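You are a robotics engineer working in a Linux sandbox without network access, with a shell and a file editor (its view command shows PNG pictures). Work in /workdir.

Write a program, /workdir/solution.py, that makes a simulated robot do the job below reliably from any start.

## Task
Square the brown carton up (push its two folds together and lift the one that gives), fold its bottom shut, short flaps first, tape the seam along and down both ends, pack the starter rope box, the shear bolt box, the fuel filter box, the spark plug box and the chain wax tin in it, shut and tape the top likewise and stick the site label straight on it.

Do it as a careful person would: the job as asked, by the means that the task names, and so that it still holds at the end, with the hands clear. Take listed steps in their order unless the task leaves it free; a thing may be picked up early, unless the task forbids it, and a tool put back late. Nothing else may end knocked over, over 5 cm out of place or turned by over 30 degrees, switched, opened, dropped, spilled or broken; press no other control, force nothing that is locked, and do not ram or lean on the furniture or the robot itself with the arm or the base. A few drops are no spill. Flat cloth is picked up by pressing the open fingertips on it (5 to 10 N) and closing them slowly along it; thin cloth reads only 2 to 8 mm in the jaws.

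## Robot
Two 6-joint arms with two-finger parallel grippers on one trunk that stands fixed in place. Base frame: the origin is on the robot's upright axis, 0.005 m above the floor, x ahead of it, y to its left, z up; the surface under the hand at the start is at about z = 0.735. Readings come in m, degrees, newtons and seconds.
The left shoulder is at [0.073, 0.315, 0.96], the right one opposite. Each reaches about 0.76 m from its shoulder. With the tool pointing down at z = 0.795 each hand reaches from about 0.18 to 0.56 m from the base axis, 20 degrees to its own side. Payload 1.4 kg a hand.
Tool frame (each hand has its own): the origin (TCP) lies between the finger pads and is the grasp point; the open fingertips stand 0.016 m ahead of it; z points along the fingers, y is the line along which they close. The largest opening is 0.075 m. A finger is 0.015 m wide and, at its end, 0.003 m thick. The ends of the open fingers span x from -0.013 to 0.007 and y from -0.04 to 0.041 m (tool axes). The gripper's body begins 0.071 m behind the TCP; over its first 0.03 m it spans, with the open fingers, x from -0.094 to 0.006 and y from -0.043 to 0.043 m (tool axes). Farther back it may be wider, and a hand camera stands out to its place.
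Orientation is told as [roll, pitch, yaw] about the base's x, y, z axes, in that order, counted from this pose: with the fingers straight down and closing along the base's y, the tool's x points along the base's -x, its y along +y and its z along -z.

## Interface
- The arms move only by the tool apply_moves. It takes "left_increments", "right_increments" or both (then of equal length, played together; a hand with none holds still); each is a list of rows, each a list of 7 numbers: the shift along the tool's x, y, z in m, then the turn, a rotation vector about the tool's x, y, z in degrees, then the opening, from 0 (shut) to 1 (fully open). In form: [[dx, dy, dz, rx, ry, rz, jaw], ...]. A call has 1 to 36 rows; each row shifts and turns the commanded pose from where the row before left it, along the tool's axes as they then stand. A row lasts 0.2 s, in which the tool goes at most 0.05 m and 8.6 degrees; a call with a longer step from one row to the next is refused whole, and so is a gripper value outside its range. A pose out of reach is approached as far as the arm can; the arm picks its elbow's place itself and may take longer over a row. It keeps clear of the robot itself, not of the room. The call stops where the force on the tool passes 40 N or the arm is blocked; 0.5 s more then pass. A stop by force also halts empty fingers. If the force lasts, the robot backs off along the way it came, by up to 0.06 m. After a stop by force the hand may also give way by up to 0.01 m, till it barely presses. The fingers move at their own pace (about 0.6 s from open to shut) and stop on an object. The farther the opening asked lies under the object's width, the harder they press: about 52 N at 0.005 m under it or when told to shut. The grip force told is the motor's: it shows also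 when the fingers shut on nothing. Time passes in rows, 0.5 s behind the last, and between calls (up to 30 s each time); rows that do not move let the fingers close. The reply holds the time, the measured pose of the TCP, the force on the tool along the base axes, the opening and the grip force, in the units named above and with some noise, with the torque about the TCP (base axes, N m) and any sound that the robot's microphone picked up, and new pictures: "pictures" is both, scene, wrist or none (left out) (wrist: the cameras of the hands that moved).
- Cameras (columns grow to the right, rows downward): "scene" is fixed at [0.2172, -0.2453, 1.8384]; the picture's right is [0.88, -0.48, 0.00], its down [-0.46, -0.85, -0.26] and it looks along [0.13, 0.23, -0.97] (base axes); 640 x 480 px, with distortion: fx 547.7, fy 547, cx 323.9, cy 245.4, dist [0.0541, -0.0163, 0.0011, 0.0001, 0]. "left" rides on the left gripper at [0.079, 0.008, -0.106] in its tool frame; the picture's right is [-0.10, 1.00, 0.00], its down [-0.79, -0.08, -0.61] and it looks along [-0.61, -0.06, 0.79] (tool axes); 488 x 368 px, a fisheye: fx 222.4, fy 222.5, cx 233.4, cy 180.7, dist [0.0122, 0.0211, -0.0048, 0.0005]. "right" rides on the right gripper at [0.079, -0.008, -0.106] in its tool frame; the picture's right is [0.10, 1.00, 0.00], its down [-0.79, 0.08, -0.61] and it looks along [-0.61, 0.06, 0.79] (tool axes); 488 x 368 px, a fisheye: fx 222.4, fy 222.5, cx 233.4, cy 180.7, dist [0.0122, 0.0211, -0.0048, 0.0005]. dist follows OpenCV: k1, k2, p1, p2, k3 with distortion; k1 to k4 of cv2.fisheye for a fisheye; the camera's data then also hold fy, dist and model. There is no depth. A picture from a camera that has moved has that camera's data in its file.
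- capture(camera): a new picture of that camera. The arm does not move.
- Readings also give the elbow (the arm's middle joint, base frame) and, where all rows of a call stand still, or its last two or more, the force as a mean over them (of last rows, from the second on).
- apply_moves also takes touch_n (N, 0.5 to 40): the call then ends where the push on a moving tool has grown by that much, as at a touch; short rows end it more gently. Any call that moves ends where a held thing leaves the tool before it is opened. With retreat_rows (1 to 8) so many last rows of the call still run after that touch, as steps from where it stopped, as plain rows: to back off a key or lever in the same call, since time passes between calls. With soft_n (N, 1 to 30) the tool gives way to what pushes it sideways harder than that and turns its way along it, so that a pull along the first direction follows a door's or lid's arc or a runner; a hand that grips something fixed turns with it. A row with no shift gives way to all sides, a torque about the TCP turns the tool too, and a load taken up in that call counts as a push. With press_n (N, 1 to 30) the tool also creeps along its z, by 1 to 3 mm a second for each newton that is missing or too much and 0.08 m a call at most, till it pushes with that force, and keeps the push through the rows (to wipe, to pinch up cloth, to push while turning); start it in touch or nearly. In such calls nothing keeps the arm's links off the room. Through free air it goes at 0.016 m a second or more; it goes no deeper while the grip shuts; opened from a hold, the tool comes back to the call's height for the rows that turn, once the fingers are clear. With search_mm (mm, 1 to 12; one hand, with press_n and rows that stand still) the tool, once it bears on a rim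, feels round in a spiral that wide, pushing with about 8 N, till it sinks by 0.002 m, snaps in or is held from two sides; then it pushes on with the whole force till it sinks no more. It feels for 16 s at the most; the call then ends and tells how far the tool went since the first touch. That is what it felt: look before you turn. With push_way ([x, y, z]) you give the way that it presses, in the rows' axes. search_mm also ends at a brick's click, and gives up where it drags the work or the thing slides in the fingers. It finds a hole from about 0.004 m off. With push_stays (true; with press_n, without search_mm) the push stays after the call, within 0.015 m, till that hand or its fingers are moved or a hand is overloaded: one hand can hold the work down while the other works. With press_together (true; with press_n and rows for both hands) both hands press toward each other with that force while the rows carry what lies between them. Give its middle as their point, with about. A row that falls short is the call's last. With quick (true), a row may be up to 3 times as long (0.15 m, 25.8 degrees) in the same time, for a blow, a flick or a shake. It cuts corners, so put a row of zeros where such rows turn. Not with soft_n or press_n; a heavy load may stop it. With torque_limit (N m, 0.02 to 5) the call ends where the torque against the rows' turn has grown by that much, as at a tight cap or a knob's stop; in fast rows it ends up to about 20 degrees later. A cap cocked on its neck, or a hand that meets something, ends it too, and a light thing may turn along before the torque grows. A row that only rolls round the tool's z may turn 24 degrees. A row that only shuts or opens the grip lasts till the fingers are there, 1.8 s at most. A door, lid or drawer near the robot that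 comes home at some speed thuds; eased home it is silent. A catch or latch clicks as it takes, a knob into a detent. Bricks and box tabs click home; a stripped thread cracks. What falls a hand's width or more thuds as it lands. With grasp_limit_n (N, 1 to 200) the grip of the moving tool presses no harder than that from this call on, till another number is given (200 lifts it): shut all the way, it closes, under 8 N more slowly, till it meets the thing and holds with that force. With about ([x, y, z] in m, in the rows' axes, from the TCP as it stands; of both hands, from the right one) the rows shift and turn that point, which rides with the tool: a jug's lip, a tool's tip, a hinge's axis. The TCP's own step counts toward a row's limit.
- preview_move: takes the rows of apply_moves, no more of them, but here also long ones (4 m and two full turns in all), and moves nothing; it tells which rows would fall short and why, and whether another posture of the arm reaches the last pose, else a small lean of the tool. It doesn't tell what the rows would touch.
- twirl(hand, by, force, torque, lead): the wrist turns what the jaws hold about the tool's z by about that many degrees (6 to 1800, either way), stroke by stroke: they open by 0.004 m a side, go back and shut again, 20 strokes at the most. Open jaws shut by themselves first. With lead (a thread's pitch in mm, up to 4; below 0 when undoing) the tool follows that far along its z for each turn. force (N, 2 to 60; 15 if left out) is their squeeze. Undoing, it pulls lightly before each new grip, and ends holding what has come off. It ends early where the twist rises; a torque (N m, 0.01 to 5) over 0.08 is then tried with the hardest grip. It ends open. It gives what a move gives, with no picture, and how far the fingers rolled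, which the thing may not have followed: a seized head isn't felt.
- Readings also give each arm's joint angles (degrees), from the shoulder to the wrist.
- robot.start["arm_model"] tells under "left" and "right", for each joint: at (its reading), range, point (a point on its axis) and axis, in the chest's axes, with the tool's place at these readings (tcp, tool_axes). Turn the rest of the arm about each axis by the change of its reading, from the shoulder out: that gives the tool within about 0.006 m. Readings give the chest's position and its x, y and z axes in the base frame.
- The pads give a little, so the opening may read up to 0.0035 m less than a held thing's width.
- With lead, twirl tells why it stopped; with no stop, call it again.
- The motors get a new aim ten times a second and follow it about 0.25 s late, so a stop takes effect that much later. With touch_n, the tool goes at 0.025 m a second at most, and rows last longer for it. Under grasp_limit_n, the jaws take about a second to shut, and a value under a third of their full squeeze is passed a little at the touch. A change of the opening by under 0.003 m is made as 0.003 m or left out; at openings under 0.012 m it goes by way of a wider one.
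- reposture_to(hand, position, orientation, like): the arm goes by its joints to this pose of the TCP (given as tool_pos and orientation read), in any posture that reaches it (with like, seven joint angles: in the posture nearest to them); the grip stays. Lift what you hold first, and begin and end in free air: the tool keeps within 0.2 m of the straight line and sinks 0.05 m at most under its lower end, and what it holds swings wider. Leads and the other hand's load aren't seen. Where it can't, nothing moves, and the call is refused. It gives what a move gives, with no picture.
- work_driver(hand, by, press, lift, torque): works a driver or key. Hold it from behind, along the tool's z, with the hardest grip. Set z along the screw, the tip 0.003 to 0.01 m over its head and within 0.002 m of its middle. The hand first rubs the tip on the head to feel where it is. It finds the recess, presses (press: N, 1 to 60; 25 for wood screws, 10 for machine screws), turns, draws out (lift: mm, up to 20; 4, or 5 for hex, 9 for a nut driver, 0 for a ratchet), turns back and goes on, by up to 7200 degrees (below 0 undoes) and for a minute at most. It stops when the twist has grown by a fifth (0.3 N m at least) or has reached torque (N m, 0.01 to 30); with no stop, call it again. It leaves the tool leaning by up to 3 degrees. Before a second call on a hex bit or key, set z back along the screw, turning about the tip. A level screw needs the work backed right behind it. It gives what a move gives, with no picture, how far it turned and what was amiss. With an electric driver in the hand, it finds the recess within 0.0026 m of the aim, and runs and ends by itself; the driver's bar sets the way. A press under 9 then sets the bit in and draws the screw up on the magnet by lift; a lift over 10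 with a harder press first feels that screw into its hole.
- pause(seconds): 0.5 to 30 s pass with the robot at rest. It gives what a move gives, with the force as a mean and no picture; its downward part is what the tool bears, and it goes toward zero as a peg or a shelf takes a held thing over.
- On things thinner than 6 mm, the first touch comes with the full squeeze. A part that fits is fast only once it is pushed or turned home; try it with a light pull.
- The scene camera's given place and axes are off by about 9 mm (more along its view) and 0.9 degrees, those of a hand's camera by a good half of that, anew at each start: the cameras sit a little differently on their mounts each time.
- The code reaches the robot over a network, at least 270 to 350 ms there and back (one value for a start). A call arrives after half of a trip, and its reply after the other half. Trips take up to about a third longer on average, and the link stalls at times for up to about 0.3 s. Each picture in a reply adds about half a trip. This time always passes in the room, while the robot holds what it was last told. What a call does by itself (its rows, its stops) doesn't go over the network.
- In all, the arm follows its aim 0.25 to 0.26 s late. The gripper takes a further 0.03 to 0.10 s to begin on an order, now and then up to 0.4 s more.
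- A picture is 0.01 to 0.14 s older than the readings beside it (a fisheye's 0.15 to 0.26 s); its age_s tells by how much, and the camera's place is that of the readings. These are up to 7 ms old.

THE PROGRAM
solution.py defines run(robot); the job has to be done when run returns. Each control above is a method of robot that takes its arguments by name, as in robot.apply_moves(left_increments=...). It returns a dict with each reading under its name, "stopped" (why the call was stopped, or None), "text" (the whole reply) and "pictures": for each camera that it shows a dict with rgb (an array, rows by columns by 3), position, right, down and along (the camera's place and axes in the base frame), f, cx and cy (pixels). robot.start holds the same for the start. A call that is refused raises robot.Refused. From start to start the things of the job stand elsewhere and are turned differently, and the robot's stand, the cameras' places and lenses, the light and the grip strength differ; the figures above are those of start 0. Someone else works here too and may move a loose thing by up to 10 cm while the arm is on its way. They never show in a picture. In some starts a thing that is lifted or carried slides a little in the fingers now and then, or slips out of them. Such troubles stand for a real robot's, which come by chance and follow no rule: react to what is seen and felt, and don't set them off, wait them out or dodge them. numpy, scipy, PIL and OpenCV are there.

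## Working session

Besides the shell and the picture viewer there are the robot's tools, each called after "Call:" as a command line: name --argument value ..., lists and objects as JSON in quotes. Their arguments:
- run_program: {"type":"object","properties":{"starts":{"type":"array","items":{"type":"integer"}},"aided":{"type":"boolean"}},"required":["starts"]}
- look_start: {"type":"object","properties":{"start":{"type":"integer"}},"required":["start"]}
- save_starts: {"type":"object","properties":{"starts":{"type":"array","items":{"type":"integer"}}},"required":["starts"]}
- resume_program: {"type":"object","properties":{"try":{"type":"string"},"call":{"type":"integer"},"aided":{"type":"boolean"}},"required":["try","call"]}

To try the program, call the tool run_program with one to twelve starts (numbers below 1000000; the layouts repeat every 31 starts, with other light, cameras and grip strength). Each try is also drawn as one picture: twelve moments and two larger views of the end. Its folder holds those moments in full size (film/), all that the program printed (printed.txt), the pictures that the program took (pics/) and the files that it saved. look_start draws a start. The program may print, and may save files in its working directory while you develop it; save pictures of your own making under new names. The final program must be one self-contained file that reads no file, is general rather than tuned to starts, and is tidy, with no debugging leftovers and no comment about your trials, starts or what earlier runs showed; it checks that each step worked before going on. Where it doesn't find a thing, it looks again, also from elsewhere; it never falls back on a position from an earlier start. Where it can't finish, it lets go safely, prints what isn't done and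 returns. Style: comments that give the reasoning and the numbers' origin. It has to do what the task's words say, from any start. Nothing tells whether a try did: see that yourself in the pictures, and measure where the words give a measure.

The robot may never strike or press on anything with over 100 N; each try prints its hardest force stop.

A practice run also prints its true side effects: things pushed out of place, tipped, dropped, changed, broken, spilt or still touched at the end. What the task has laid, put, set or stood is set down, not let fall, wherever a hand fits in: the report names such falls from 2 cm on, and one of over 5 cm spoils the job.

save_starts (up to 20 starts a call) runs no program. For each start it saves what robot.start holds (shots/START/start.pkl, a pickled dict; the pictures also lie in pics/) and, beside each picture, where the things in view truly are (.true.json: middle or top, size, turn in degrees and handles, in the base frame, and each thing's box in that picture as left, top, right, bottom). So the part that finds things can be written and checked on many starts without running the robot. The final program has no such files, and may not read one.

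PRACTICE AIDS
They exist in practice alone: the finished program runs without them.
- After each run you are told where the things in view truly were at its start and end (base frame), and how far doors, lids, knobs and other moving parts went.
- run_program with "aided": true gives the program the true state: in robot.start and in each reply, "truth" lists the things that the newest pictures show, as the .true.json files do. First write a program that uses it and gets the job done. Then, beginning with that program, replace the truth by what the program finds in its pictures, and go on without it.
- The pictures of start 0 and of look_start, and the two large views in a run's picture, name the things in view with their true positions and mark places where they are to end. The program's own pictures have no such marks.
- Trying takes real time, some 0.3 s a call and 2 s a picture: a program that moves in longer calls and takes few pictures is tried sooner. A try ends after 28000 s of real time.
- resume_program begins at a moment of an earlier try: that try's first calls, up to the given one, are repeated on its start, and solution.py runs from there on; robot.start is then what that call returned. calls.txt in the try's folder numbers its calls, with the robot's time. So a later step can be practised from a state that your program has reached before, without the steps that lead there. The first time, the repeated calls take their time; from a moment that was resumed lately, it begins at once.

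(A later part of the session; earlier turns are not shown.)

```bash
cd /workdir; wc src/*; cat src/a_*.py src/b_*.py
```

```text
   168    833   6230 src/a_geometry.py
   197   1220   9517 src/b_motion.py
   173   1158   9108 src/c_cameras.py
   175   1151   8242 src/d_shapes.py
   192   1233   9788 src/e_sight.py
   208   1170   9392 src/f_things.py
   295   1751  14886 src/g_bench.py
   155    784   6635 src/h_carrying.py
   169   1234   8755 src/i_squaring.py
   244   1651  12456 src/j_spots.py
    95    709   4880 src/k_flaps.py
   125    889   6664 src/l_taping.py
    57    390   3045 src/m_packing.py
    86    580   4744 src/n_label.py
    66    250   2548 src/z_run.py
  2405  15003 116890 total
"""Square up a carton, fold and tape its bottom, pack it, fold and tape its top, label it.

Lengths are in metres, angles in degrees, forces in newtons; a pose is a 4 x 4 matrix. Places are
told in the table frame: the base frame, raised so that the table's top is at z = 0.
"""
import copy
import itertools
from collections import namedtuple

import cv2
import numpy as np
from scipy.linalg import block_diag
from scipy.sparse import coo_matrix
from scipy.sparse.csgraph import connected_components, dijkstra
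from scipy.spatial.transform import Rotation


class Failed(Exception):
    """A step did not do what it should."""


# ---------------------------------------------------------------- geometry

X, Y, Z = np.eye(3)
inv = np.linalg.inv


def cos(degrees):
    return np.cos(np.radians(degrees))


def sin(degrees):
    return np.sin(np.radians(degrees))


def norm(v):
    return np.linalg.norm(v, axis=-1)


def unit(v):
    return v / np.maximum(norm(v), 1e-12)[..., None]


def wrap(degrees, period=360):
    return (degrees + period / 2) % period - period / 2


def shift(x=0.0, y=0.0, z=0.0):
    pose = np.eye(4)
    pose[:3, 3] = x, y, z
    return pose


def turn(axis, degrees):
    """A turn about X, Y or Z; an array of angles gives an array of poses."""
    i, j = (np.argmax(axis) + [1, 2]) % 3
    pose = np.zeros(np.shape(degrees) + (4, 4)) + np.eye(4)
    pose[..., i, i] = pose[..., j, j] = cos(degrees)
    pose[..., j, i] = sin(degrees)
    pose[..., i, j] = -pose[..., j, i]
    return pose


def nudge(change):
    """The pose for a shift and a rotation vector, six numbers in all."""
    pose = shift(*change[:3])
    pose[:3, :3] = Rotation.from_rotvec(change[3:6], degrees=True).as_matrix()
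    return pose


def change_of(a, b):
    """The six numbers for which a @ nudge(...) is b."""
    step = inv(a) @ b
    return np.r_[step[:3, 3], Rotation.from_matrix(step[:3, :3]).as_rotvec(degrees=True)]


def between(a, b, share):
    return a @ nudge(change_of(a, b) * share)


def placed(x, y, z, yaw):
    return shift(x, y, z) @ turn(Z, yaw)


def yaw_of(pose):
    return np.degrees(np.arctan2(pose[..., 1, 0], pose[..., 0, 0]))


def upright(pose):
    """The pose on the table under one that is nearly level."""
    return placed(*pose[:2, 3], 0, yaw_of(pose))


def apply(pose, points):
    return np.asarray(points, float) @ pose[:3, :3].T + pose[:3, 3]


# ---------------------------------------------------------------- the arms' kinematics

# Sizes and ranges are those of robot.start["arm_model"]. Its third joint never moves and is left
# out; the forearm is cranked against the elbow's reading.
SIDES = {"left": 1, "right": -1}
UPPER_ARM, FOREARM, WRIST_LINK, CRANK = 0.264, 0.2522, 0.0738, 13.76
WRIST_TO_TCP = np.array([0.044, 0.0, 0.1664])
JOINT_LOW = np.array([-148, -88, 2, -88, 2, -118])
JOINT_HIGH = np.array([173, 118, 175, 88, 178, 118])
TIP = 0.016  # the fingertips stand this far ahead of the TCP
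OPENING = 0.075


class Chain:
    """The six moving joints of the arm on one side."""

    def __init__(self, side, table_height=0.0):
        self.side = side
        self.axes = np.array([-side * Z, Y, Y, Y, -side * X, -side * Z])
        self.shoulder = shift(0.06, 0.3 * side, 0.96 - table_height)

    def links(self, q):
        """The frames of the joints and of the tool, for joint angles of shape (..., 6)."""
        q = np.moveaxis(np.asarray(q, float), -1, 0)
        steps = [self.shoulder @ turn(Z, -self.side * q[0]),
                 shift(0.02) @ turn(Y, q[1]),
                 shift(z=UPPER_ARM) @ turn(Y, q[2] - CRANK),
                 shift(z=FOREARM) @ turn(Y, q[3] + CRANK),
                 shift(z=WRIST_LINK) @ turn(X, -self.side * (q[4] - 90)),
                 turn(Z, -self.side * q[5]),
                 shift(*WRIST_TO_TCP)]
        return np.stack(list(itertools.accumulate(steps, np.matmul)), -3)

    def joints_for(self, tool):
        """Joint angles for tool poses, and their margin: degrees to a stop or mm to full stretch."""
        tool = inv(self.shoulder) @ tool
        wrist = tool[..., :3, 3] - tool[..., :3, :3] @ WRIST_TO_TCP
        swing = np.degrees(np.arctan2(wrist[..., 1], wrist[..., 0]))
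        local = turn(Z, -swing) @ tool
        slope = np.degrees(np.arctan2(local[..., 0, 2], local[..., 2, 2])) % 360
        bend = np.degrees(np.arcsin(np.clip(-local[..., 1, 2], -1, 1)))
        roll = np.degrees(np.arctan2(local[..., 1, 0], local[..., 1, 1]))
        out = norm(wrist[..., :2]) - 0.02 - WRIST_LINK * sin(slope)
        up = wrist[..., 2] - WRIST_LINK * cos(slope)
        span = np.hypot(out, up)
        elbow = (span ** 2 - UPPER_ARM ** 2 - FOREARM ** 2) / (2 * UPPER_ARM * FOREARM)
        elbow = np.degrees(np.arccos(np.clip(elbow, -1, 1)))
        lift = np.degrees(np.arctan2(out, up)
                          - np.arctan2(FOREARM * sin(elbow), UPPER_ARM + FOREARM * cos(elbow)))
        q = np.stack([-self.side * swing, lift, elbow + CRANK, slope - lift - elbow - CRANK,
                      90 - self.side * bend, -self.side * roll], -1)
        margin = np.minimum(q - JOINT_LOW, JOINT_HIGH - q).min(-1)
        return q, np.minimum(margin, (UPPER_ARM + FOREARM - span) * 1000)

    def torques(self, frames, point, force):
        """The joint torques that a force at a point gives."""
        axes = (frames[..., :6, :3, :3] @ self.axes[..., None])[..., 0]
        return (axes * np.cross(point - frames[..., :6, :3, 3], force)).sum(-1)

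    def own_weight(self, frames):
        """Joint torques from the links' weights (estimated from their sizes), at their middles."""
        ends = frames[:, :3, 3]
        middles = np.vstack([(ends[1:5] + ends[2:6]) / 2, apply(frames[5], [0.015, 0, 0.075])])
        weights = np.array([12.7, 9.8, 4.4, 3.9, 6.9])
        return np.tril(self.torques(frames, middles[:, None], -weights[:, None, None] * Z), 1).sum(0)


def hand(point, yaw=0.0, pitch=0.0, lean=0.0):
    """The tool pose with the fingertips at a point. From straight down, the fingers are swung to
    the left by lean, forward by pitch, and the whole is turned about the upright by yaw."""
    return placed(*point, yaw) @ turn(Y, -pitch) @ turn(X, lean) @ turn(Y, 180) @ shift(z=-TIP)


# ---------------------------------------------------------------- moving the arms

# The joints give like springs (degrees per N m, from 80 and 10 N m per radian), and friction makes
# them trail their command by TRAIL. Unseen by the motors, the links bend by a further 7 % of that
# give and the gears have a little play. All this is fed forward, so that a hand gets to where it
# is sent and pushes there with the force that is asked.
GIVE = np.degrees(1 / np.array([80, 80, 80, 10, 10, 10]))
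TRAIL = np.array([0.2, 0.68, 0.6, 0.46, 0.41, 0.37])
BEND, PLAY = 0.07 * GIVE, 0.12
SWEEP = np.array([1.7, 1.7, 1.4, 1, 1, 1])  # how far a degree of each joint moves the hand
NO_FORCE = np.zeros(3)
FINGERTIP = TIP * Z

# Where a hand is to go: the tool's pose, the jaws' gap (None keeps it), the force that it is to
# exert there and the point of the tool frame that exerts it.
Aim = namedtuple("Aim", "pose gap force at", defaults=(None, NO_FORCE, FINGERTIP))
# What a hand carries: its weight, and its centre of mass, pose and shape in the tool frame.
Load = namedtuple("Load", "thing weight centre seat blocks balls",
                  defaults=(None, 0.0, FINGERTIP, None, (), np.zeros((0, 4))))


class Arm(Chain):
    """One arm: what it was last told, what it reads, and how its readings are off."""

    def __init__(self, name, reply):
        super().__init__(SIDES[name], 0.74)  # good to a centimetre; the survey measures it
        self.name = name
        self.zero_error = np.zeros(6)
        self.heading = np.zeros(6)  # the way each joint last went, from -1 to 1
        self.load = Load()
        self.read(reply)
        self.command = self.read_pose
        self.mount = inv(self.read_pose) @ camera_pose(reply["pictures"][name])
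        self.aim = Aim(self.links(self.read_joints)[-1], OPENING)
        self.grey = None  # the table's colour in this hand's camera
        self.motor_aim = self.read_joints

    def read(self, reply):
        self.read_pose = shift(*reply[self.name + "_tool_pos"])
        turned = Rotation.from_euler("xyz", reply[self.name + "_orientation"], degrees=True)
        self.read_pose[:3, :3] = turned.as_matrix() * [-1, 1, -1]
        self.read_joints = np.delete(reply[self.name + "_joint angles"], 2)
        self.gap = reply[self.name + "_finger_gap"]
        self.felt = np.array(reply[self.name + "_force"])

    def strain(self, q, aim):
        """The joint torques from load and push, and the joints' unread bending with them."""
        frames = self.links(q)
        outer = (self.torques(frames, apply(frames[-1], aim.at), -aim.force)
                 + self.torques(frames, apply(frames[-1], self.load.centre),
                           -self.load.weight * Z))
        total = outer + self.own_weight(frames)
        # The play is taken up the way the torque goes; an unloaded link lags behind its motor.
        return outer, BEND * total + PLAY * np.tanh(total * GIVE * 9 - self.heading * 2)

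    @property
    def joints(self):
        q = self.read_joints + self.zero_error
        return q + self.strain(q, self.aim)[1]

    @property
    def pose(self):
        return self.links(self.joints)[-1]

    @property
    def tip(self):
        return apply(self.pose, FINGERTIP)

    @property
    def miss(self):
        """How far the point that it works with is from its aim."""
        return apply(self.pose, self.aim.at) - apply(self.aim.pose, self.aim.at)

    def command_for(self, aim):
        q, margin = self.joints_for(aim.pose)
        if margin < -4:  # more than any zero error could make up for
            raise Failed(f"the {self.name} hand cannot reach that far")
        outer, bent = self.strain(q, aim)
        q = q - self.zero_error - GIVE * outer
        self.heading = np.clip(self.heading + (q - self.motor_aim) / 0.12, -1, 1)
        self.motor_aim = q
        # The elbow is kept a little bent: stretched, it could go over to the other side.
        q = np.clip(q - bent + TRAIL * self.heading, JOINT_LOW + [1, 1, 18, 1, 1, 1], JOINT_HIGH - 1)
        return Chain(self.side).links(q)[-1]

    def increment(self, command, gap):
        row = [*change_of(self.command, command).tolist(), float(gap / OPENING)]
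        self.command, self.aim = command, self.aim._replace(gap=gap)
        return row


def blend(a, b, share):
    """An aim part of the way from a to b; b's point of action goes along a straight line."""
    at = shift(*b.at)
    return Aim(between(a.pose @ at, b.pose @ at, share) @ inv(at), a.gap if b.gap is None else b.gap,
               a.force + (b.force - a.force) * share, b.at)


def rows_needed(a, b, step, swing):
    change = change_of(a, b)
    return int(max(norm(change[:3]) / step, norm(change[3:]) / swing) + 0.999)


def in_step(paths, speed, rest):
    """Each arm's aims along its path, in rows of 0.2 s; a turn counts as a shift 0.2 m from its
    axis, and a force builds up by 2 N a row at most."""
    ways = {arm: [arm.aim] for arm in paths}
    for k in range(max(map(len, paths.values())) + rest):
        legs = [(ways[arm][-1], path[min(k, len(path) - 1)]) for arm, path in paths.items()]
        count = max(max(rows_needed(a.pose, b.pose, 0.2 * speed, np.degrees(speed)),
                        int(norm(b.force - a.force) / 2), 1) for a, b in legs)
        for way, (a, b) in zip(ways.values(), legs):
            way += [blend(a, b, (n + 1) / count) for n in range(count)]
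    return {arm: way[1:] for arm, way in ways.items()}


def within_limits(rows):
    """Rows of (command, gap) for each arm, with those cut up that are longer than the robot takes."""
    short, last = [], {arm: (arm.command, None) for arm in rows[0]}
    for row in rows:
        parts = max(1, *(rows_needed(last[arm][0], row[arm][0], 0.049, 8.5) for arm in row))
        short += [{arm: (between(last[arm][0], command, (n + 1) / parts), gap)
                   for arm, (command, gap) in row.items()} for n in range(parts)]
        last = row
    return short


def eased(routes):
    """Joint angles, row by row, along lines from each arm's aim through its route."""
    routes = {arm: np.array([arm.joints_for(arm.aim.pose)[0], *route]) for arm, route in routes.items()}
    along = {arm: np.r_[0, np.cumsum(norm(np.diff(route, axis=0) * SWEEP))]
             for arm, route in routes.items()}
    count = int(max(way[-1] for way in along.values()) / 9) + 4
    shares = np.cumsum(np.minimum(np.minimum(np.arange(count) + 1, count - np.arange(count)), 4))
    return {arm: np.transpose([np.interp(shares / shares[-1] * along[arm][-1], along[arm], column)
                               for column in route.T]) for arm, route in routes.items()}


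class Rig:
    """The robot with both its arms."""

    def __init__(self, robot):
        self.robot = robot
        self.left, self.right = self.arms = [Arm(name, robot.start) for name in SIDES]

    def call(self, control, **arguments):
        try:
            reply = getattr(self.robot, control)(**arguments)
        except self.robot.Refused as refusal:
            raise Failed(f"{control} was refused: {refusal}") from refusal
        for arm in self.arms:
            arm.read(reply)
        return reply

    def move(self, paths, speed=0.12, rest=0, **options):
        """Take arms through their lists of aims, in step with each other, and then stand still
        for some rows. Returns the last reply, with all that was heard on the way."""
        ways, heard = in_step(paths, speed, rest), ""
        rows = within_limits([{arm: (arm.command_for(aim), aim.gap) for arm, aim in zip(ways, aims)}
                              for aims in zip(*ways.values())])
        for first in range(0, len(rows), 36):
            part = {arm.name + "_increments": [arm.increment(*row[arm]) for row in rows[first:first + 36]]
                    for arm in paths}
            reply = self.call("apply_moves", **part, **options)
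            heard += str(reply.get("heard") or "")
            if reply["stopped"] or any("out of reach" in key for key in reply):
                self.lose_track(paths)
                raise Failed(f"a move ended early ({reply['stopped'] or 'out of reach'})")
        for arm, way in ways.items():
            arm.aim = way[-1]
        return dict(reply, heard=heard)

    def lose_track(self, arms):
        """After a broken-off call the command is unknown; going to the pose as read sets it."""
        for arm in arms:
            pose = arm.command = arm.read_pose
            angles = Rotation.from_matrix(pose[:3, :3] * [-1, 1, -1]).as_euler("xyz", degrees=True)
            try:
                self.call("reposture_to", hand=arm.name, position=pose[:3, 3].tolist(),
                          orientation=angles.tolist())
            except Failed:
                pass  # a stop by force has itself put the command there
            arm.aim = Aim(arm.pose, arm.aim.gap)

    def swing(self, ways, gap=None):
        """Take arms through joint angles, one set of them a row."""
        return self.move({arm: [Aim(pose, gap) for pose in arm.links(way)[:, -1]]
                          for arm, way in ways.items()}, speed=0.5)

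    def look(self, arms=None):
        """New views from the hands' cameras. A picture is up to 0.26 s old and the arm trails by
        as much again, so the arms first stand still."""
        arms = arms or self.arms
        reply = self.move({arm: [arm.aim] for arm in arms}, pictures="wrist")
        return [View(reply["pictures"][arm.name], arm, self.arms) for arm in arms]
```

```bash
cd /workdir; cat src/c_*.py src/d_*.py src/e_*.py
```

```text
# ---------------------------------------------------------------- the cameras and their calibration

def camera_pose(picture):
    pose = shift(*picture["position"])
    axes = np.column_stack([picture["right"], picture["down"], picture["along"]])
    pose[:3, :3] = Rotation.from_matrix(axes).as_matrix()
    return pose


class View:
    """A picture from a hand's fisheye camera, with the state of both arms when it was taken."""

    def __init__(self, picture, arm, arms):
        self.rgb = np.ascontiguousarray(picture["rgb"], np.uint8)
        self.focal = np.array([picture["f"], picture["fy"]])
        self.centre = np.array([picture["cx"], picture["cy"]])
        self.lens = np.r_[picture["dist"][::-1], 1]
        self.arm = arm
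        self.states = {each: (each.joints - each.zero_error, each.gap) for each in arms}
        self.loads = {each: each.load for each in arms}
        self.maps = {}
        self.place()

    def joints(self, arm):
        return self.states[arm][0] + arm.zero_error

    def place(self):
        self.pose = self.arm.links(self.joints(self.arm))[-1] @ self.arm.mount
        self.inverse = inv(self.pose)

    def project(self, points):
        return self.pixels(apply(self.inverse, points))

    def pixels(self, points):
        """Where points of the camera's frame show."""
        angle = np.minimum(np.arctan2(norm(points[..., :2]), points[..., 2]), 1.6)
        radius = angle * np.polyval(self.lens, angle ** 2)
        return unit(points[..., :2]) * radius[..., None] * self.focal + self.centre

    def rays(self, pixels):
        flat = (pixels - self.centre) / self.focal
        angles = np.linspace(0, 1.6, 400)
        angle = np.interp(norm(flat), angles * np.polyval(self.lens, angles ** 2), angles)[..., None]
        return np.concatenate([unit(flat) * np.sin(angle), np.cos(angle)], -1)


def features(view, sisters):
    """SIFT features as rays and descriptors. What stays dark in all pictures of one camera is its
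    own gripper or the lens's rim, and is left out."""
    usual = np.percentile([other.rgb[..., 1] for other in sisters], 85, axis=0)
    free = cv2.erode(np.uint8(usual > 0.6 * np.median(usual)), np.ones((9, 9)))
    sift = cv2.SIFT_create(1500, contrastThreshold=0.015)
    points, marks = sift.detectAndCompute(cv2.cvtColor(view.rgb, cv2.COLOR_RGB2GRAY), free)
    # OpenCV's doubling of the picture moves its key points by a quarter of a pixel.
    return (view.rays(np.array([point.pt for point in points]) - 0.25),
            np.sqrt(marks / marks.sum(1, keepdims=True)))


def matches(one, two, pose_one, pose_two):
    """Index pairs of features that look alike and agree with one motion of the camera."""
    alike = one[1] @ two[1].T
    i, j = np.arange(len(alike)), alike.argmax(1)
    best, mutual = alike[i, j], alike.argmax(0)[j] == i
    alike[i, j] = 0
    a, b = one[0] @ pose_one[:3, :3].T, two[0][j] @ pose_two[:3, :3].T
    roughly = np.abs(np.cross(a, b) @ unit(pose_two[:3, 3] - pose_one[:3, 3])) < 0.25
    keep = mutual & (1 - best < 0.7 * (1 - alike.max(1))) & roughly & ((a * b).sum(1) > 0.5)
    if keep.sum() < 15:
        return np.zeros((0, 2), int)
    a, b = one[0][keep], two[0][j[keep]]
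    _, agree = cv2.findEssentialMat(a[:, :2] / a[:, 2:], b[:, :2] / b[:, 2:], np.eye(3),
                                    cv2.RANSAC, 0.99, 0.008)
    return np.c_[i, j][keep][(agree[:, 0] > 0) & (agree.sum() >= 12)]


def sightings(views):
    """For each sighting of a point seen three times or more: its view, its point and its ray."""
    found = [features(view, [v for v in views if v.arm is view.arm]) for view in views]
    poses = [view.pose for view in views]
    first = np.cumsum([0] + [len(rays) for rays, _ in found])
    pairs = np.vstack([matches(found[a], found[b], poses[a], poses[b]) + first[[a, b]]
                       for a, b in itertools.combinations(range(len(views)), 2)])
    graph = coo_matrix((np.ones(len(pairs)), pairs.T), shape=(first[-1], first[-1]))
    point = connected_components(graph, directed=False)[1]
    keep = np.bincount(point)[point] >= 3
    return (np.repeat(np.arange(len(views)), np.diff(first))[keep],
            np.unique(point[keep], return_inverse=True)[1],
            np.vstack([rays for rays, _ in found])[keep])


def gather(shape, index, values):
    total = np.zeros(shape + values.shape[1:])
    np.add.at(total, index, values)
    return total


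def calibrate(views, arms):
    """Find each arm's joint zeros and its camera's true seat by bundle adjustment on the room.

    Every camera pose is free, but tied to the pose that the corrected arm would give it; the two
    shoulders thus fix the frame. Returns the points that fit within a pixel or so.
    """
    seen, point, ray = sightings(views)
    count, points = len(views), point.max() + 1

    def shoulder_error(arm, own):
        """However far its zeros are off, a hand is only millimetres out in the usual posture."""
        usual = np.array([0, 15, 90, 75, 90, 0])
        return own[12:] + (arm.links(usual) - arm.links(usual + own[:6]))[-1, :3, 3]

    def expected(view, errors):
        arm, own = view.arm, errors.reshape(2, 15)[arms.index(view.arm)]
        return (shift(*shoulder_error(arm, own)) @ arm.links(view.joints(arm) + own[:6])[-1]
                @ arm.mount @ nudge(own[6:12]))

    # How far zeros, seats and tools are said to be off, and what the play leaves unexplained.
    doubt = np.tile([0.4] * 3 + [3] * 3 + [0.004] * 3 + [0.35] * 3 + [0.003] * 3, 2)
    slack = np.tile([0.0006] * 3 + [0.11] * 3, count)
    errors = np.zeros(30)
    poses = np.array([view.pose for view in views])
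    effect = np.vstack([np.transpose([change_of(pose, expected(view, e * 1e-4)) / 1e-4
                                      for e in np.eye(30)]) for view, pose in zip(views, poses)])
    tie = np.hstack([np.eye(6 * count), -effect]) / slack[:, None]
    where = gather((points,), point, (poses[seen] @ np.c_[ray, np.ones(len(ray))][..., None])[:, :3, 0])
    where /= np.bincount(point)[:, None]
    for sweep in range(36):
        axes = poses[seen, :3, :3]
        local = ((where[point] - poses[seen, :3, 3])[:, None] @ axes)[:, 0]
        toward = unit(local)
        miss = (toward - ray)[..., None]
        # Sightings count less the more they miss, on a scale that shrinks to under a pixel.
        scale = max(0.003, 0.1 * 0.8 ** sweep)
        weight = (1 / (1 + (norm(toward - ray) / scale) ** 2) / max(0.002, scale / 3) ** 2)[:, None, None]
        across = (np.eye(3) - toward[:, :, None] * toward[:, None]) / norm(local)[:, None, None]
        by_point = across @ axes.mT
        by_pose = np.dstack([-across, np.radians(np.cross(np.eye(3), toward[:, None]))])
        # The points are eliminated from the normal equations, at first damped by their distance.
        distance = norm(where - poses[:, :3, 3].mean(0))
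        loose = inv(gather((points,), point, weight * by_point.mT @ by_point)
                    + np.eye(3) / ((0.15 if sweep < 15 else 10) * distance[:, None, None]) ** 2)
        pull = gather((points,), point, weight * by_point.mT @ miss)
        shared = gather((count, points), (seen, point), weight * by_pose.mT @ by_point)
        passed, shared = (m.swapaxes(1, 2).reshape(6 * count, -1) for m in (shared @ loose, shared))
        normal = block_diag(*gather((count,), seen, weight * by_pose.mT @ by_pose)) - passed @ shared.T
        slope = gather((count,), seen, weight * by_pose.mT @ miss).ravel() - passed @ pull.ravel()
        apart = np.ravel([change_of(expected(view, errors), pose) for view, pose in zip(views, poses)])
        step = -np.linalg.solve(block_diag(normal, np.diag(doubt ** -2)) + tie.T @ tie,
                                np.r_[slope, errors / doubt ** 2] + tie.T @ (apart / slack))
        step *= sweep > 2  # the points find their rough distance first
        errors += step[-30:]
        poses = poses @ [nudge(change) for change in step[:-30].reshape(count, 6)]
        stride = -(loose @ (pull + (step[:-30] @ shared).reshape(points, 3, 1)))[..., 0]
        where += unit(stride) * np.minimum(norm(stride), 0.4 * distance)[:, None]
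    for arm, own in zip(arms, errors.reshape(2, 15)):
        arm.zero_error = arm.zero_error + own[:6]
        arm.mount = arm.mount @ nudge(own[6:12])
        arm.shoulder = shift(*shoulder_error(arm, own)) @ arm.shoulder
        arm.aim = arm.aim._replace(pose=arm.pose)
    for view in views:
        view.place()
    fitting = norm(toward - ray) < 0.006
    if fitting.mean() < 0.6:
        raise Failed("the cameras could not be calibrated")
    return where[np.bincount(point, fitting) >= 3]


# Joint angles, alike for both arms, from which the cameras see the whole table from 0.3 m up.
# They differ enough in every joint to tell the joints' zero errors apart.
SURVEY = [[18, 10, 80, 70, 120, 23], [1, 8, 118, 65, 134, 23], [-43, 22, 64, 68, 92, -7],
          [-61, 20, 101, 70, 44, 6], [-36, -9, 137, 36, 45, 42], [3, 32, 88, 72, 44, 4],
          [17, -19, 130, 12, 81, -46], [51, -36, 126, 51, 100, -46], [-15, 15, 90, 73, 50, -92]]


# ---------------------------------------------------------------- shapes (measured in pictures)

def prism(outline, low, high):
    """The four-cornered faces of an upright prism over a convex outline."""
    count = len(outline)
    rings = [np.c_[outline, np.full(count, z)] for z in (low, high)]
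    faces = [[rings[0][i - 1], rings[0][i], rings[1][i], rings[1][i - 1]] for i in range(count)]
    faces += [ring[[i, i + 1, -i - 2, -i - 1]] for ring in rings for i in range(count // 2 - 1)]
    return np.array(faces)


def rectangle(x0, x1, y0, y1):
    return np.array([[x0, y0], [x1, y0], [x1, y1], [x0, y1]])


def circle(x, y, radius, count=12):
    angles = np.arange(count) * 360 / count
    return np.c_[x + radius * cos(angles), y + radius * sin(angles)]


def sheet(x0, x1, y0, y1, z=0.0):
    return np.c_[rectangle(x0, x1, y0, y1), np.full(4, z)][None]


def block(x0, x1, y0, y1, z0, z1, pose=np.eye(4)):
    """An obstacle: the pose of its middle and its half sizes."""
    low, high = np.array([x0, y0, z0]), np.array([x1, y1, z1])
    return pose @ shift(*(low + high) / 2), (high - low) / 2


def balls_along(a, b, radius, spacing=None):
    count = int(norm(np.subtract(b, a)) / (spacing or radius)) + 2
    return np.c_[np.linspace(a, b, count), np.full(count, radius)]


def balls_round(faces, spacing=0.02):
    """Small balls along the faces' edges."""
    balls = [balls_along(face[i - 1], face[i], 0.001, spacing) for face in faces for i in range(4)]
    return np.unique(np.vstack(balls).round(4), axis=0)


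CUBE = prism(rectangle(-1, 1, -1, 1), -1, 1)


def balls_on(blocks):
    return balls_round(np.vstack([apply(pose, CUBE[:4] * half) for pose, half in blocks]), 0.03)


def moved(pose, balls):
    """Balls (x, y, z, radius) carried by one pose or by each of an array of poses."""
    centres = balls[:, :3] @ pose[..., :3, :3].mT + pose[..., None, :3, 3]
    return np.concatenate([centres, np.broadcast_to(balls[:, 3:], centres[..., :1].shape)], -1)


def distance_to(blocks, balls):
    """The least gap between any of the blocks and each set of balls."""
    least = np.ones(balls.shape[:-2])
    for pose, half in blocks:
        out = np.abs((balls[..., :3] - pose[:3, 3]) @ pose[:3, :3]) - half
        gaps = norm(np.maximum(out, 0)) + np.minimum(out.max(-1), 0) - balls[..., 3]
        least = np.minimum(least, gaps.min(-1))
    return least


# A finger is a wedge: its sections' height over the tip, extent along -x, and thickness.
FINGER = np.vstack([sheet(-width, 0.006, 0, thick, TIP - height) for height, width, thick in [
    (0, 0.009, 0.003), (0.01, 0.016, 0.004), (0.02, 0.025, 0.006), (0.03, 0.035, 0.009),
    (0.042, 0.047, 0.015), (0.055, 0.062, 0.022), (0.07, 0.088, 0.032)]])
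PALM = prism(circle(-0.044, 0, 0.052), TIP - 0.1, TIP - 0.07)
FINGER_BALLS = balls_round(FINGER, 0.025)
PALM_BALLS = np.vstack([
    balls_round(PALM[:12], 0.03),
    balls_along([-0.044, 0, -0.08], -WRIST_TO_TCP, 0.033),  # motors
    balls_along([-0.01, 0, -0.125], [0.07, 0, -0.125], 0.012),  # the camera's stalk
    [[0.086, 0, -0.115, 0.026]]])  # the camera
# The robot's beam, mast and shoulders, with the distance that it keeps from them.
CHEST = [block(-0.15, 0.17, -0.43, 0.43, 0.03, 0.115), block(-0.12, 0.1, -0.07, 0.07, -0.7, 1),
         block(0, 0.13, 0.24, 0.36, 0, 0.28), block(0, 0.13, -0.36, -0.24, 0, 0.28)]


def body_balls(frames):
    """Balls that outline palm, wrist and forearm."""
    return np.concatenate([
        moved(frames[..., 6, :, :], PALM_BALLS),
        moved(frames[..., 3, :, :], balls_along([0, 0, 0], WRIST_LINK * Z, 0.042)),
        moved(frames[..., 2, :, :], balls_along([-0.04, 0, 0], FOREARM * Z, 0.042))], -2)


def arm_balls(frames, gap, load=Load()):
    """The same with the fingers and what they hold."""
    finger = FINGER_BALLS + [0, gap / 2, 0, 0]
    front = np.vstack([finger, finger * [1, -1, 1, 1], load.balls])
    return np.concatenate([moved(frames[..., 6, :, :], front), body_balls(frames)], -2)


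def arm_blocks(frames, gap, load):
    """An arm as an obstacle for the other one."""
    half = gap / 2
    in_tool = [block(-0.035, 0.006, -half - 0.009, half + 0.009, -0.014, TIP),
               block(-0.065, 0.006, -half - 0.025, half + 0.025, -0.054, -0.014),
               block(-0.096, 0.008, -0.052, 0.052, -0.084, -0.05),
               block(-0.077, -0.011, -0.033, 0.033, -0.2, -0.084),
               block(-0.01, 0.11, -0.025, 0.025, -0.14, -0.09), *load.blocks]
    return ([(frames[6] @ pose, size) for pose, size in in_tool]
            + [block(-0.04, 0.04, -0.04, 0.04, -0.03, length + 0.03, frames[k])
               for k, length in ((2, FOREARM), (3, WRIST_LINK))])


# The carton: the walls' lengths between their hinges (on the inner faces) and their height, the
# flaps' depth, and the card. Short flaps are hinged one card lower, so that they lie underneath.
LONG, SHORT, HEIGHT, FLAP, CARD = 0.22, 0.15, 0.101, 0.075, 0.004
AJAR = 4.5  # flat, its walls meet at 2 degrees; pictures tell that angle to about 2 degrees


def carton_walls(corner=90.0):
    """Each wall's frame (x along it, y inward, z along the tube) and length, about the middle.
    In order: at -y, +x, +y and -x. corner is the angle at the fold between the last and first."""
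    half = LONG / 2 * X, SHORT / 2 * np.array([cos(corner), sin(corner), 0])
    return [(placed(*-half[1], 0), LONG), (placed(*half[0], corner), SHORT),
            (placed(*half[1], 180), LONG), (placed(*-half[0], 180 + corner), SHORT)]


def carton_panels(corner, flaps):
    """Frame, length and depth (along z) of the walls, the four flaps at +z and those at -z."""
    panels = []
    for k, (wall, length) in enumerate(carton_walls(corner)):
        rim = HEIGHT / 2 - CARD * (k % 2)
        panels += [(wall @ shift(z=-rim), length + CARD, 2 * rim)]
        panels += [(wall @ turn(Y, 180 * end) @ shift(z=rim) @ turn(X, -flaps[k + 4 * end]),
                    length - 0.006, FLAP) for end in (0, 1)]
    return panels


def carton_faces(corner, flaps):
    return np.array([apply(pose, [[-length / 2, y, 0], [length / 2, y, 0],
                                  [length / 2, y, depth], [-length / 2, y, depth]])
                     for pose, length, depth in carton_panels(corner, flaps) for y in (0, -CARD)])


def resting(pose, tilt, faces):
    """The frame of a tilted shape that rests on the table at a pose."""
    return pose @ shift(z=-apply(tilt, faces)[..., 2].min()) @ tilt


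# The things to pack: colour and size. The tin is round.
GOODS = {"starter rope box": ("blue", (0.08, 0.054, 0.024)),
         "shear bolt box": ("red", (0.07, 0.048, 0.03)),
         "fuel filter box": ("green", (0.078, 0.04, 0.038)),
         "spark plug box": ("yellow", (0.088, 0.026, 0.026)),
         "chain wax tin": ("orange", (0.054, 0.054, 0.035))}

# The tape gun as it lies on its side plate: x from the handle to the roller, z up from its middle.
GUN_HALF = 0.029
HANDLE_Y = -0.0176
ROLLER, ROLLER_RADIUS = np.array([0.142, -0.051, 0]), 0.012
HANDLE_SECTION = np.array([[0.008, -0.015], [0.011, -0.012], [0.011, 0.012], [0.008, 0.015]])  # one half
GUN_HANDLE = np.roll(prism(np.r_[HANDLE_SECTION, -HANDLE_SECTION] + [HANDLE_Y, 0], -0.1515, -0.022), 1, -1)
GUN_ROLL = prism(circle(0.039, 0.0075, 0.055, 16), -0.025, 0.024)
GUN_BOXES = [(-0.1535, -0.02, HANDLE_Y - 0.011, HANDLE_Y + 0.011, -GUN_HALF, GUN_HALF),
             (-0.016, 0.094, -0.048, 0.0625, -GUN_HALF, GUN_HALF),
             (0.094, 0.154, -0.063, -0.01, -GUN_HALF, GUN_HALF)]

# The label about its middle, x along it and away from the robot, and the feeder under it.
LABEL_HALF = np.array([0.057, 0.038])
LABEL_SHEET = sheet(-LABEL_HALF[0], LABEL_HALF[0], -LABEL_HALF[1], LABEL_HALF[1])
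FEEDER_HEIGHT = 0.0755
FEEDER_BOXES = [(-0.033, 0.085, -0.06, 0.06, -FEEDER_HEIGHT, 0), (-0.057, 0, -0.045, 0.045, -0.015, 0)]

# The table's top about its middle; the leaflet, which leans back, about the middle of its foot.
TABLE_HALF = np.array([0.35, 0.65])
TABLE_TOP = sheet(-TABLE_HALF[0], TABLE_HALF[0], -TABLE_HALF[1], TABLE_HALF[1], -0.003)
LEAFLET_SHEET = apply(turn(Y, -62), sheet(0, 0.3, -0.21, 0.21))
LEAFLET_BOXES = [(0.035 * k, 0.2, -0.21, 0.21, 0, 0.067 * (k + 1)) for k in range(4)]


# ---------------------------------------------------------------- finding things in pictures

# Colours with the table taken as neutral grey of brightness 1: the hue and how far it may be off,
# the least and greatest saturation, and the least brightness.
COLOURS = {"card": (31, 7, 0.25, 0.6, 0.35), "tape": (29, 9, 0.55, 1, 0.35),
           "blue": (220, 20, 0.22, 1, 0.6), "red": (0, 11, 0.28, 1, 0.5),
           "green": (124, 30, 0.22, 1, 0.4), "yellow": (47, 8, 0.36, 1, 0.6),
           "orange": (20, 7, 0.36, 1, 0.6), "gun": (14, 24, 0.45, 1, 0.45),
           "white": (0, 360, -1, 0.16, 1.3), "table": (0, 360, -1, 0.09, 0.62)}


def ramp(value, width):
    return np.clip(value / width, -1, 1)


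def sample(image, pixels):
    """An image's values at pixels of any shape; zero outside."""
    grid = np.float32(pixels).reshape(len(pixels), -1, 2)
    values = cv2.remap(image, grid, None, cv2.INTER_LINEAR)
    return values.reshape(pixels.shape[:-1] + image.shape[2:])


def rims(faces, count=6):
    """Points round each face, close enough together for a fisheye's bent lines."""
    shares = (np.arange(count) / count)[:, None]
    points = faces[:, :, None] + (np.roll(faces, -1, 1) - faces)[:, :, None] * shares
    return points.reshape(len(faces), -1, 3)


def silhouette(view, faces):
    mask = np.zeros(view.rgb.shape[:2], np.uint8)
    points = apply(view.inverse, rims(faces))
    for outline in view.pixels(points[points[..., 2].max(1) > 0]):
        cv2.fillPoly(mask, [np.int32(outline * 16)], 1, shift=4)
    return mask


def unhidden(view):
    """1 where a picture shows the room, 0 where it shows the robot, a load or the lens's rim."""
    rows, columns = view.rgb.shape[:2]
    hidden = np.uint8(norm(np.dstack(np.meshgrid(range(columns), range(rows))) - view.centre)
                      > 1.08 * view.focal[0])
    for arm, (_, gap) in view.states.items():
        frames = arm.links(view.joints(arm))
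        wedge = np.array([[a[i - 1], a[i], b[i], b[i - 1]] for a, b in zip(FINGER, FINGER[1:])
                          for i in range(4)]) + gap / 2 * Y
        hidden |= silhouette(view, apply(frames[-1], np.vstack([wedge, wedge * [1, -1, 1], PALM])))
        balls = moved(view.inverse, body_balls(frames))
        for ball in balls[(balls[:, 3] > 0.01) & (balls[:, 2] > balls[:, 3])]:
            size = view.focal[0] * np.arcsin(ball[3] / norm(ball[:3]))
            cv2.circle(hidden, np.int32(view.pixels(ball[:3])).tolist(), int(size), 1, -1)
    for arm, load in view.loads.items():
        for pose, half in load.blocks:
            hidden |= silhouette(view, apply(arm.links(view.joints(arm))[-1] @ pose, CUBE * half))
    return 1 - cv2.dilate(hidden, np.ones((9, 9)))


def balance(views):
    """Learn the table's colour in one camera: the bluish grey among all that is seen at its height."""
    ground = np.mgrid[0.3:0.62:0.01, -0.45:0.45:0.01, 0:1].reshape(3, -1).T
    shown = np.vstack([sample(view.rgb * unhidden(view)[..., None], view.project(ground))
                       for view in views]).astype(float)
    shown = shown[shown.min(1) > 50]
    warmth = (shown[:, 0] - shown[:, 2]) / shown.sum(1)
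    low, high = np.percentile(warmth, [8, 40])
    return np.median(shown[(warmth > low) & (warmth < high)], axis=0)


def prepare(view):
    if not view.maps:
        view.maps["hsv"] = cv2.cvtColor(np.float32(view.rgb / view.arm.grey), cv2.COLOR_RGB2HSV)
        view.maps["unhidden"] = unhidden(view)


def evidence(view, colour):
    """For each pixel: 1 if it has the colour, -1 if not, 0 if that can't be told."""
    prepare(view)
    if colour not in view.maps:
        hue, saturation, value = np.moveaxis(view.maps["hsv"], -1, 0)
        middle, off, least, most, bright = COLOURS[colour]
        found = np.min([ramp(off - np.abs(wrap(hue - middle)), 3), ramp(value - bright, 0.15),
                        ramp(saturation - least, 0.1)], axis=0)
        pale = ramp(most + 0.04 * (most == 1) - saturation, 0.04)
        # What is too deep a brown for card may be tape on it as well as the roll beside it.
        found = np.minimum(found, np.maximum(pale, 0) if colour == "card" else pale)
        # Closing wipes out print and slits.
        found = cv2.morphologyEx(np.float32(found), cv2.MORPH_CLOSE, np.ones((5, 5)))
        view.maps[colour] = found * view.maps["unhidden"]
    return view.maps[colour]


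CELL = 0.005
GROUND = np.dstack(np.mgrid[0.05:0.95:CELL, -0.85:0.85:CELL])


def from_above(views, colour, height):
    """What the views say of a colour on a level plane; only what lies in it shows alike in all."""
    plane = np.dstack([GROUND, np.full(GROUND.shape[:2], height)])
    said = np.array([sample(evidence(view, colour), view.project(plane))
                     / norm(plane - view.pose[:3, 3]) ** 2 for view in views])
    return np.float32(said.sum(0) / (np.abs(said).sum(0) + 0.3))


def likely_places(plan, faces, yaws):
    """(score, x, y, yaw) for each yaw, best first: where the faces, seen from above, lie on the
    colour and have none of it round them."""
    reach = int(norm(faces[..., :2]).max() / CELL) + 4
    places = []
    for yaw in yaws:
        inside = np.zeros((2 * reach + 1,) * 2, np.float32)
        for face in apply(turn(Z, yaw), faces):
            cv2.fillPoly(inside, [np.int32((face[:, 1::-1] / CELL + reach) * 16)], 1, shift=4)
        around = cv2.dilate(inside, np.ones((7, 7))) - inside
        score = cv2.filter2D(plan, -1, inside / inside.sum() - around / around.sum(),
                             borderType=cv2.BORDER_CONSTANT) / 2
        places.append((score.max(), *GROUND.reshape(-1, 2)[score.argmax()], yaw))
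    return sorted(places, reverse=True)


def outline_misses(view, colour, faces, reach, in_sight):
    """Along a model's outline: which of its rim points show, their outward normals and lengths in
    the picture, and how far out (in pixels; nan if nowhere near) the colour ends there."""
    ends = view.project(rims(faces, 12))
    middles = ends[:, 1::2].reshape(-1, 2)
    along = (np.roll(ends[:, ::2], -1, 1) - ends[:, ::2]).reshape(-1, 2)
    normals = unit(along[:, ::-1] * [1, -1])
    mask = np.float32(cv2.morphologyEx(silhouette(view, faces), cv2.MORPH_CLOSE, np.ones((9, 9))))
    sides = sample(mask, middles - 1.5 * normals) - sample(mask, middles + 1.5 * normals)
    shows = np.flatnonzero((np.abs(sides) > 0.6) & (sample(in_sight, middles) > 0))
    if not len(shows):
        return shows, np.zeros((0, 2)), np.zeros(0), np.zeros(0)
    normals = normals[shows] * np.sign(sides[shows, None])
    steps = np.arange(-reach - 3, reach + 3.1, 0.5)
    profile = sample(evidence(view, colour), middles[shows, None] + steps[:, None] * normals[:, None])
    runs = cv2.blur(profile, (5, 1))
    inner, outer = runs[:, 3:-9], -runs[:, 9:-3]
    edge = (inner + outer) * (np.minimum(inner, outer) > 0.25)
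    best = (edge * (1 - 0.25 * (steps[6:-6] / max(reach, 8)) ** 2)).argmax(1)
    misses = np.where(edge.max(1) > 0, steps[6:-6][best], np.nan)
    return shows, normals, np.minimum(norm(along[shows]), 25), misses


Fit = namedtuple("Fit", "values match shown doubt")
# How far from the outline, in pixels, the edges are sought in each round of a fit.
FROM_AFAR = (30, 25, 20, 14, 10, 7, 5, 4, 3, 3)


def unscreened(view, point, blocks):
    """1 where a picture shows neither the robot nor one of the blocks that are nearer than a point."""
    prepare(view)
    mask, eye = view.maps["unhidden"], view.pose[:3, 3]
    for pose, half in blocks:
        if norm(pose[:3, 3] - eye) < norm(point - eye):
            mask = mask & ~silhouette(view, apply(pose, CUBE * half))
    return mask


def fit(views, model, values, doubt, reaches=FROM_AFAR[3:], screens=()):
    """Adjust a model's values until its outlines lie on the colours' edges in all the views.

    model(values) gives {colour: faces}. match is the share of the outline that lies within two
    pixels of an edge, shown the outline's length in pixels, doubt what is left of the first doubt.
    """
    first, doubt = np.array(values, float), np.array(doubt, float)
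    values = first.copy()
    middle = np.vstack(list(model(values).values())).mean((0, 1))
    sights = [unscreened(view, middle, screens) for view in views]
    for reach in reaches:
        parts = model(values)
        varied = [model(values + change) for change in np.diag(doubt * 1e-3)]
        normal, slope = np.eye(len(values)), (first - values) / doubt
        matched = shown = 0.0
        for colour, faces in parts.items():
            points = np.array([rims(each[colour], 12)[:, 1::2].reshape(-1, 3)
                               for each in [parts] + varied])
            for view, in_sight in zip(views, sights):
                shows, normals, lengths, misses = outline_misses(view, colour, faces, max(reach, 6), in_sight)
                pixels = view.project(points[:, shows])
                effect = ((pixels[1:] - pixels[0]) * normals).sum(-1) / 1e-3
                # About every 20 pixels of outline count as one measurement good to a pixel; close
                # by, where a pixel is under 1.5 mm, that is the unit instead.
                size = np.maximum(0.0015 * view.focal[0] / norm(points[0, shows] - view.pose[:3, 3]), 1)
                lengths = lengths / size
                weights = np.nan_to_num(lengths / 20 / (size ** 2 + (2.5 * misses / reach) ** 2))
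                normal += effect * weights @ effect.T
                slope += effect @ (weights * np.nan_to_num(misses))
                matched += lengths[np.abs(misses) <= 2 * size].sum()
                shown += lengths.sum()
        values += np.linalg.solve(normal, slope) * doubt
    return Fit(values, matched / max(shown, 1), shown, np.sqrt(np.diag(inv(normal))) * doubt)
```

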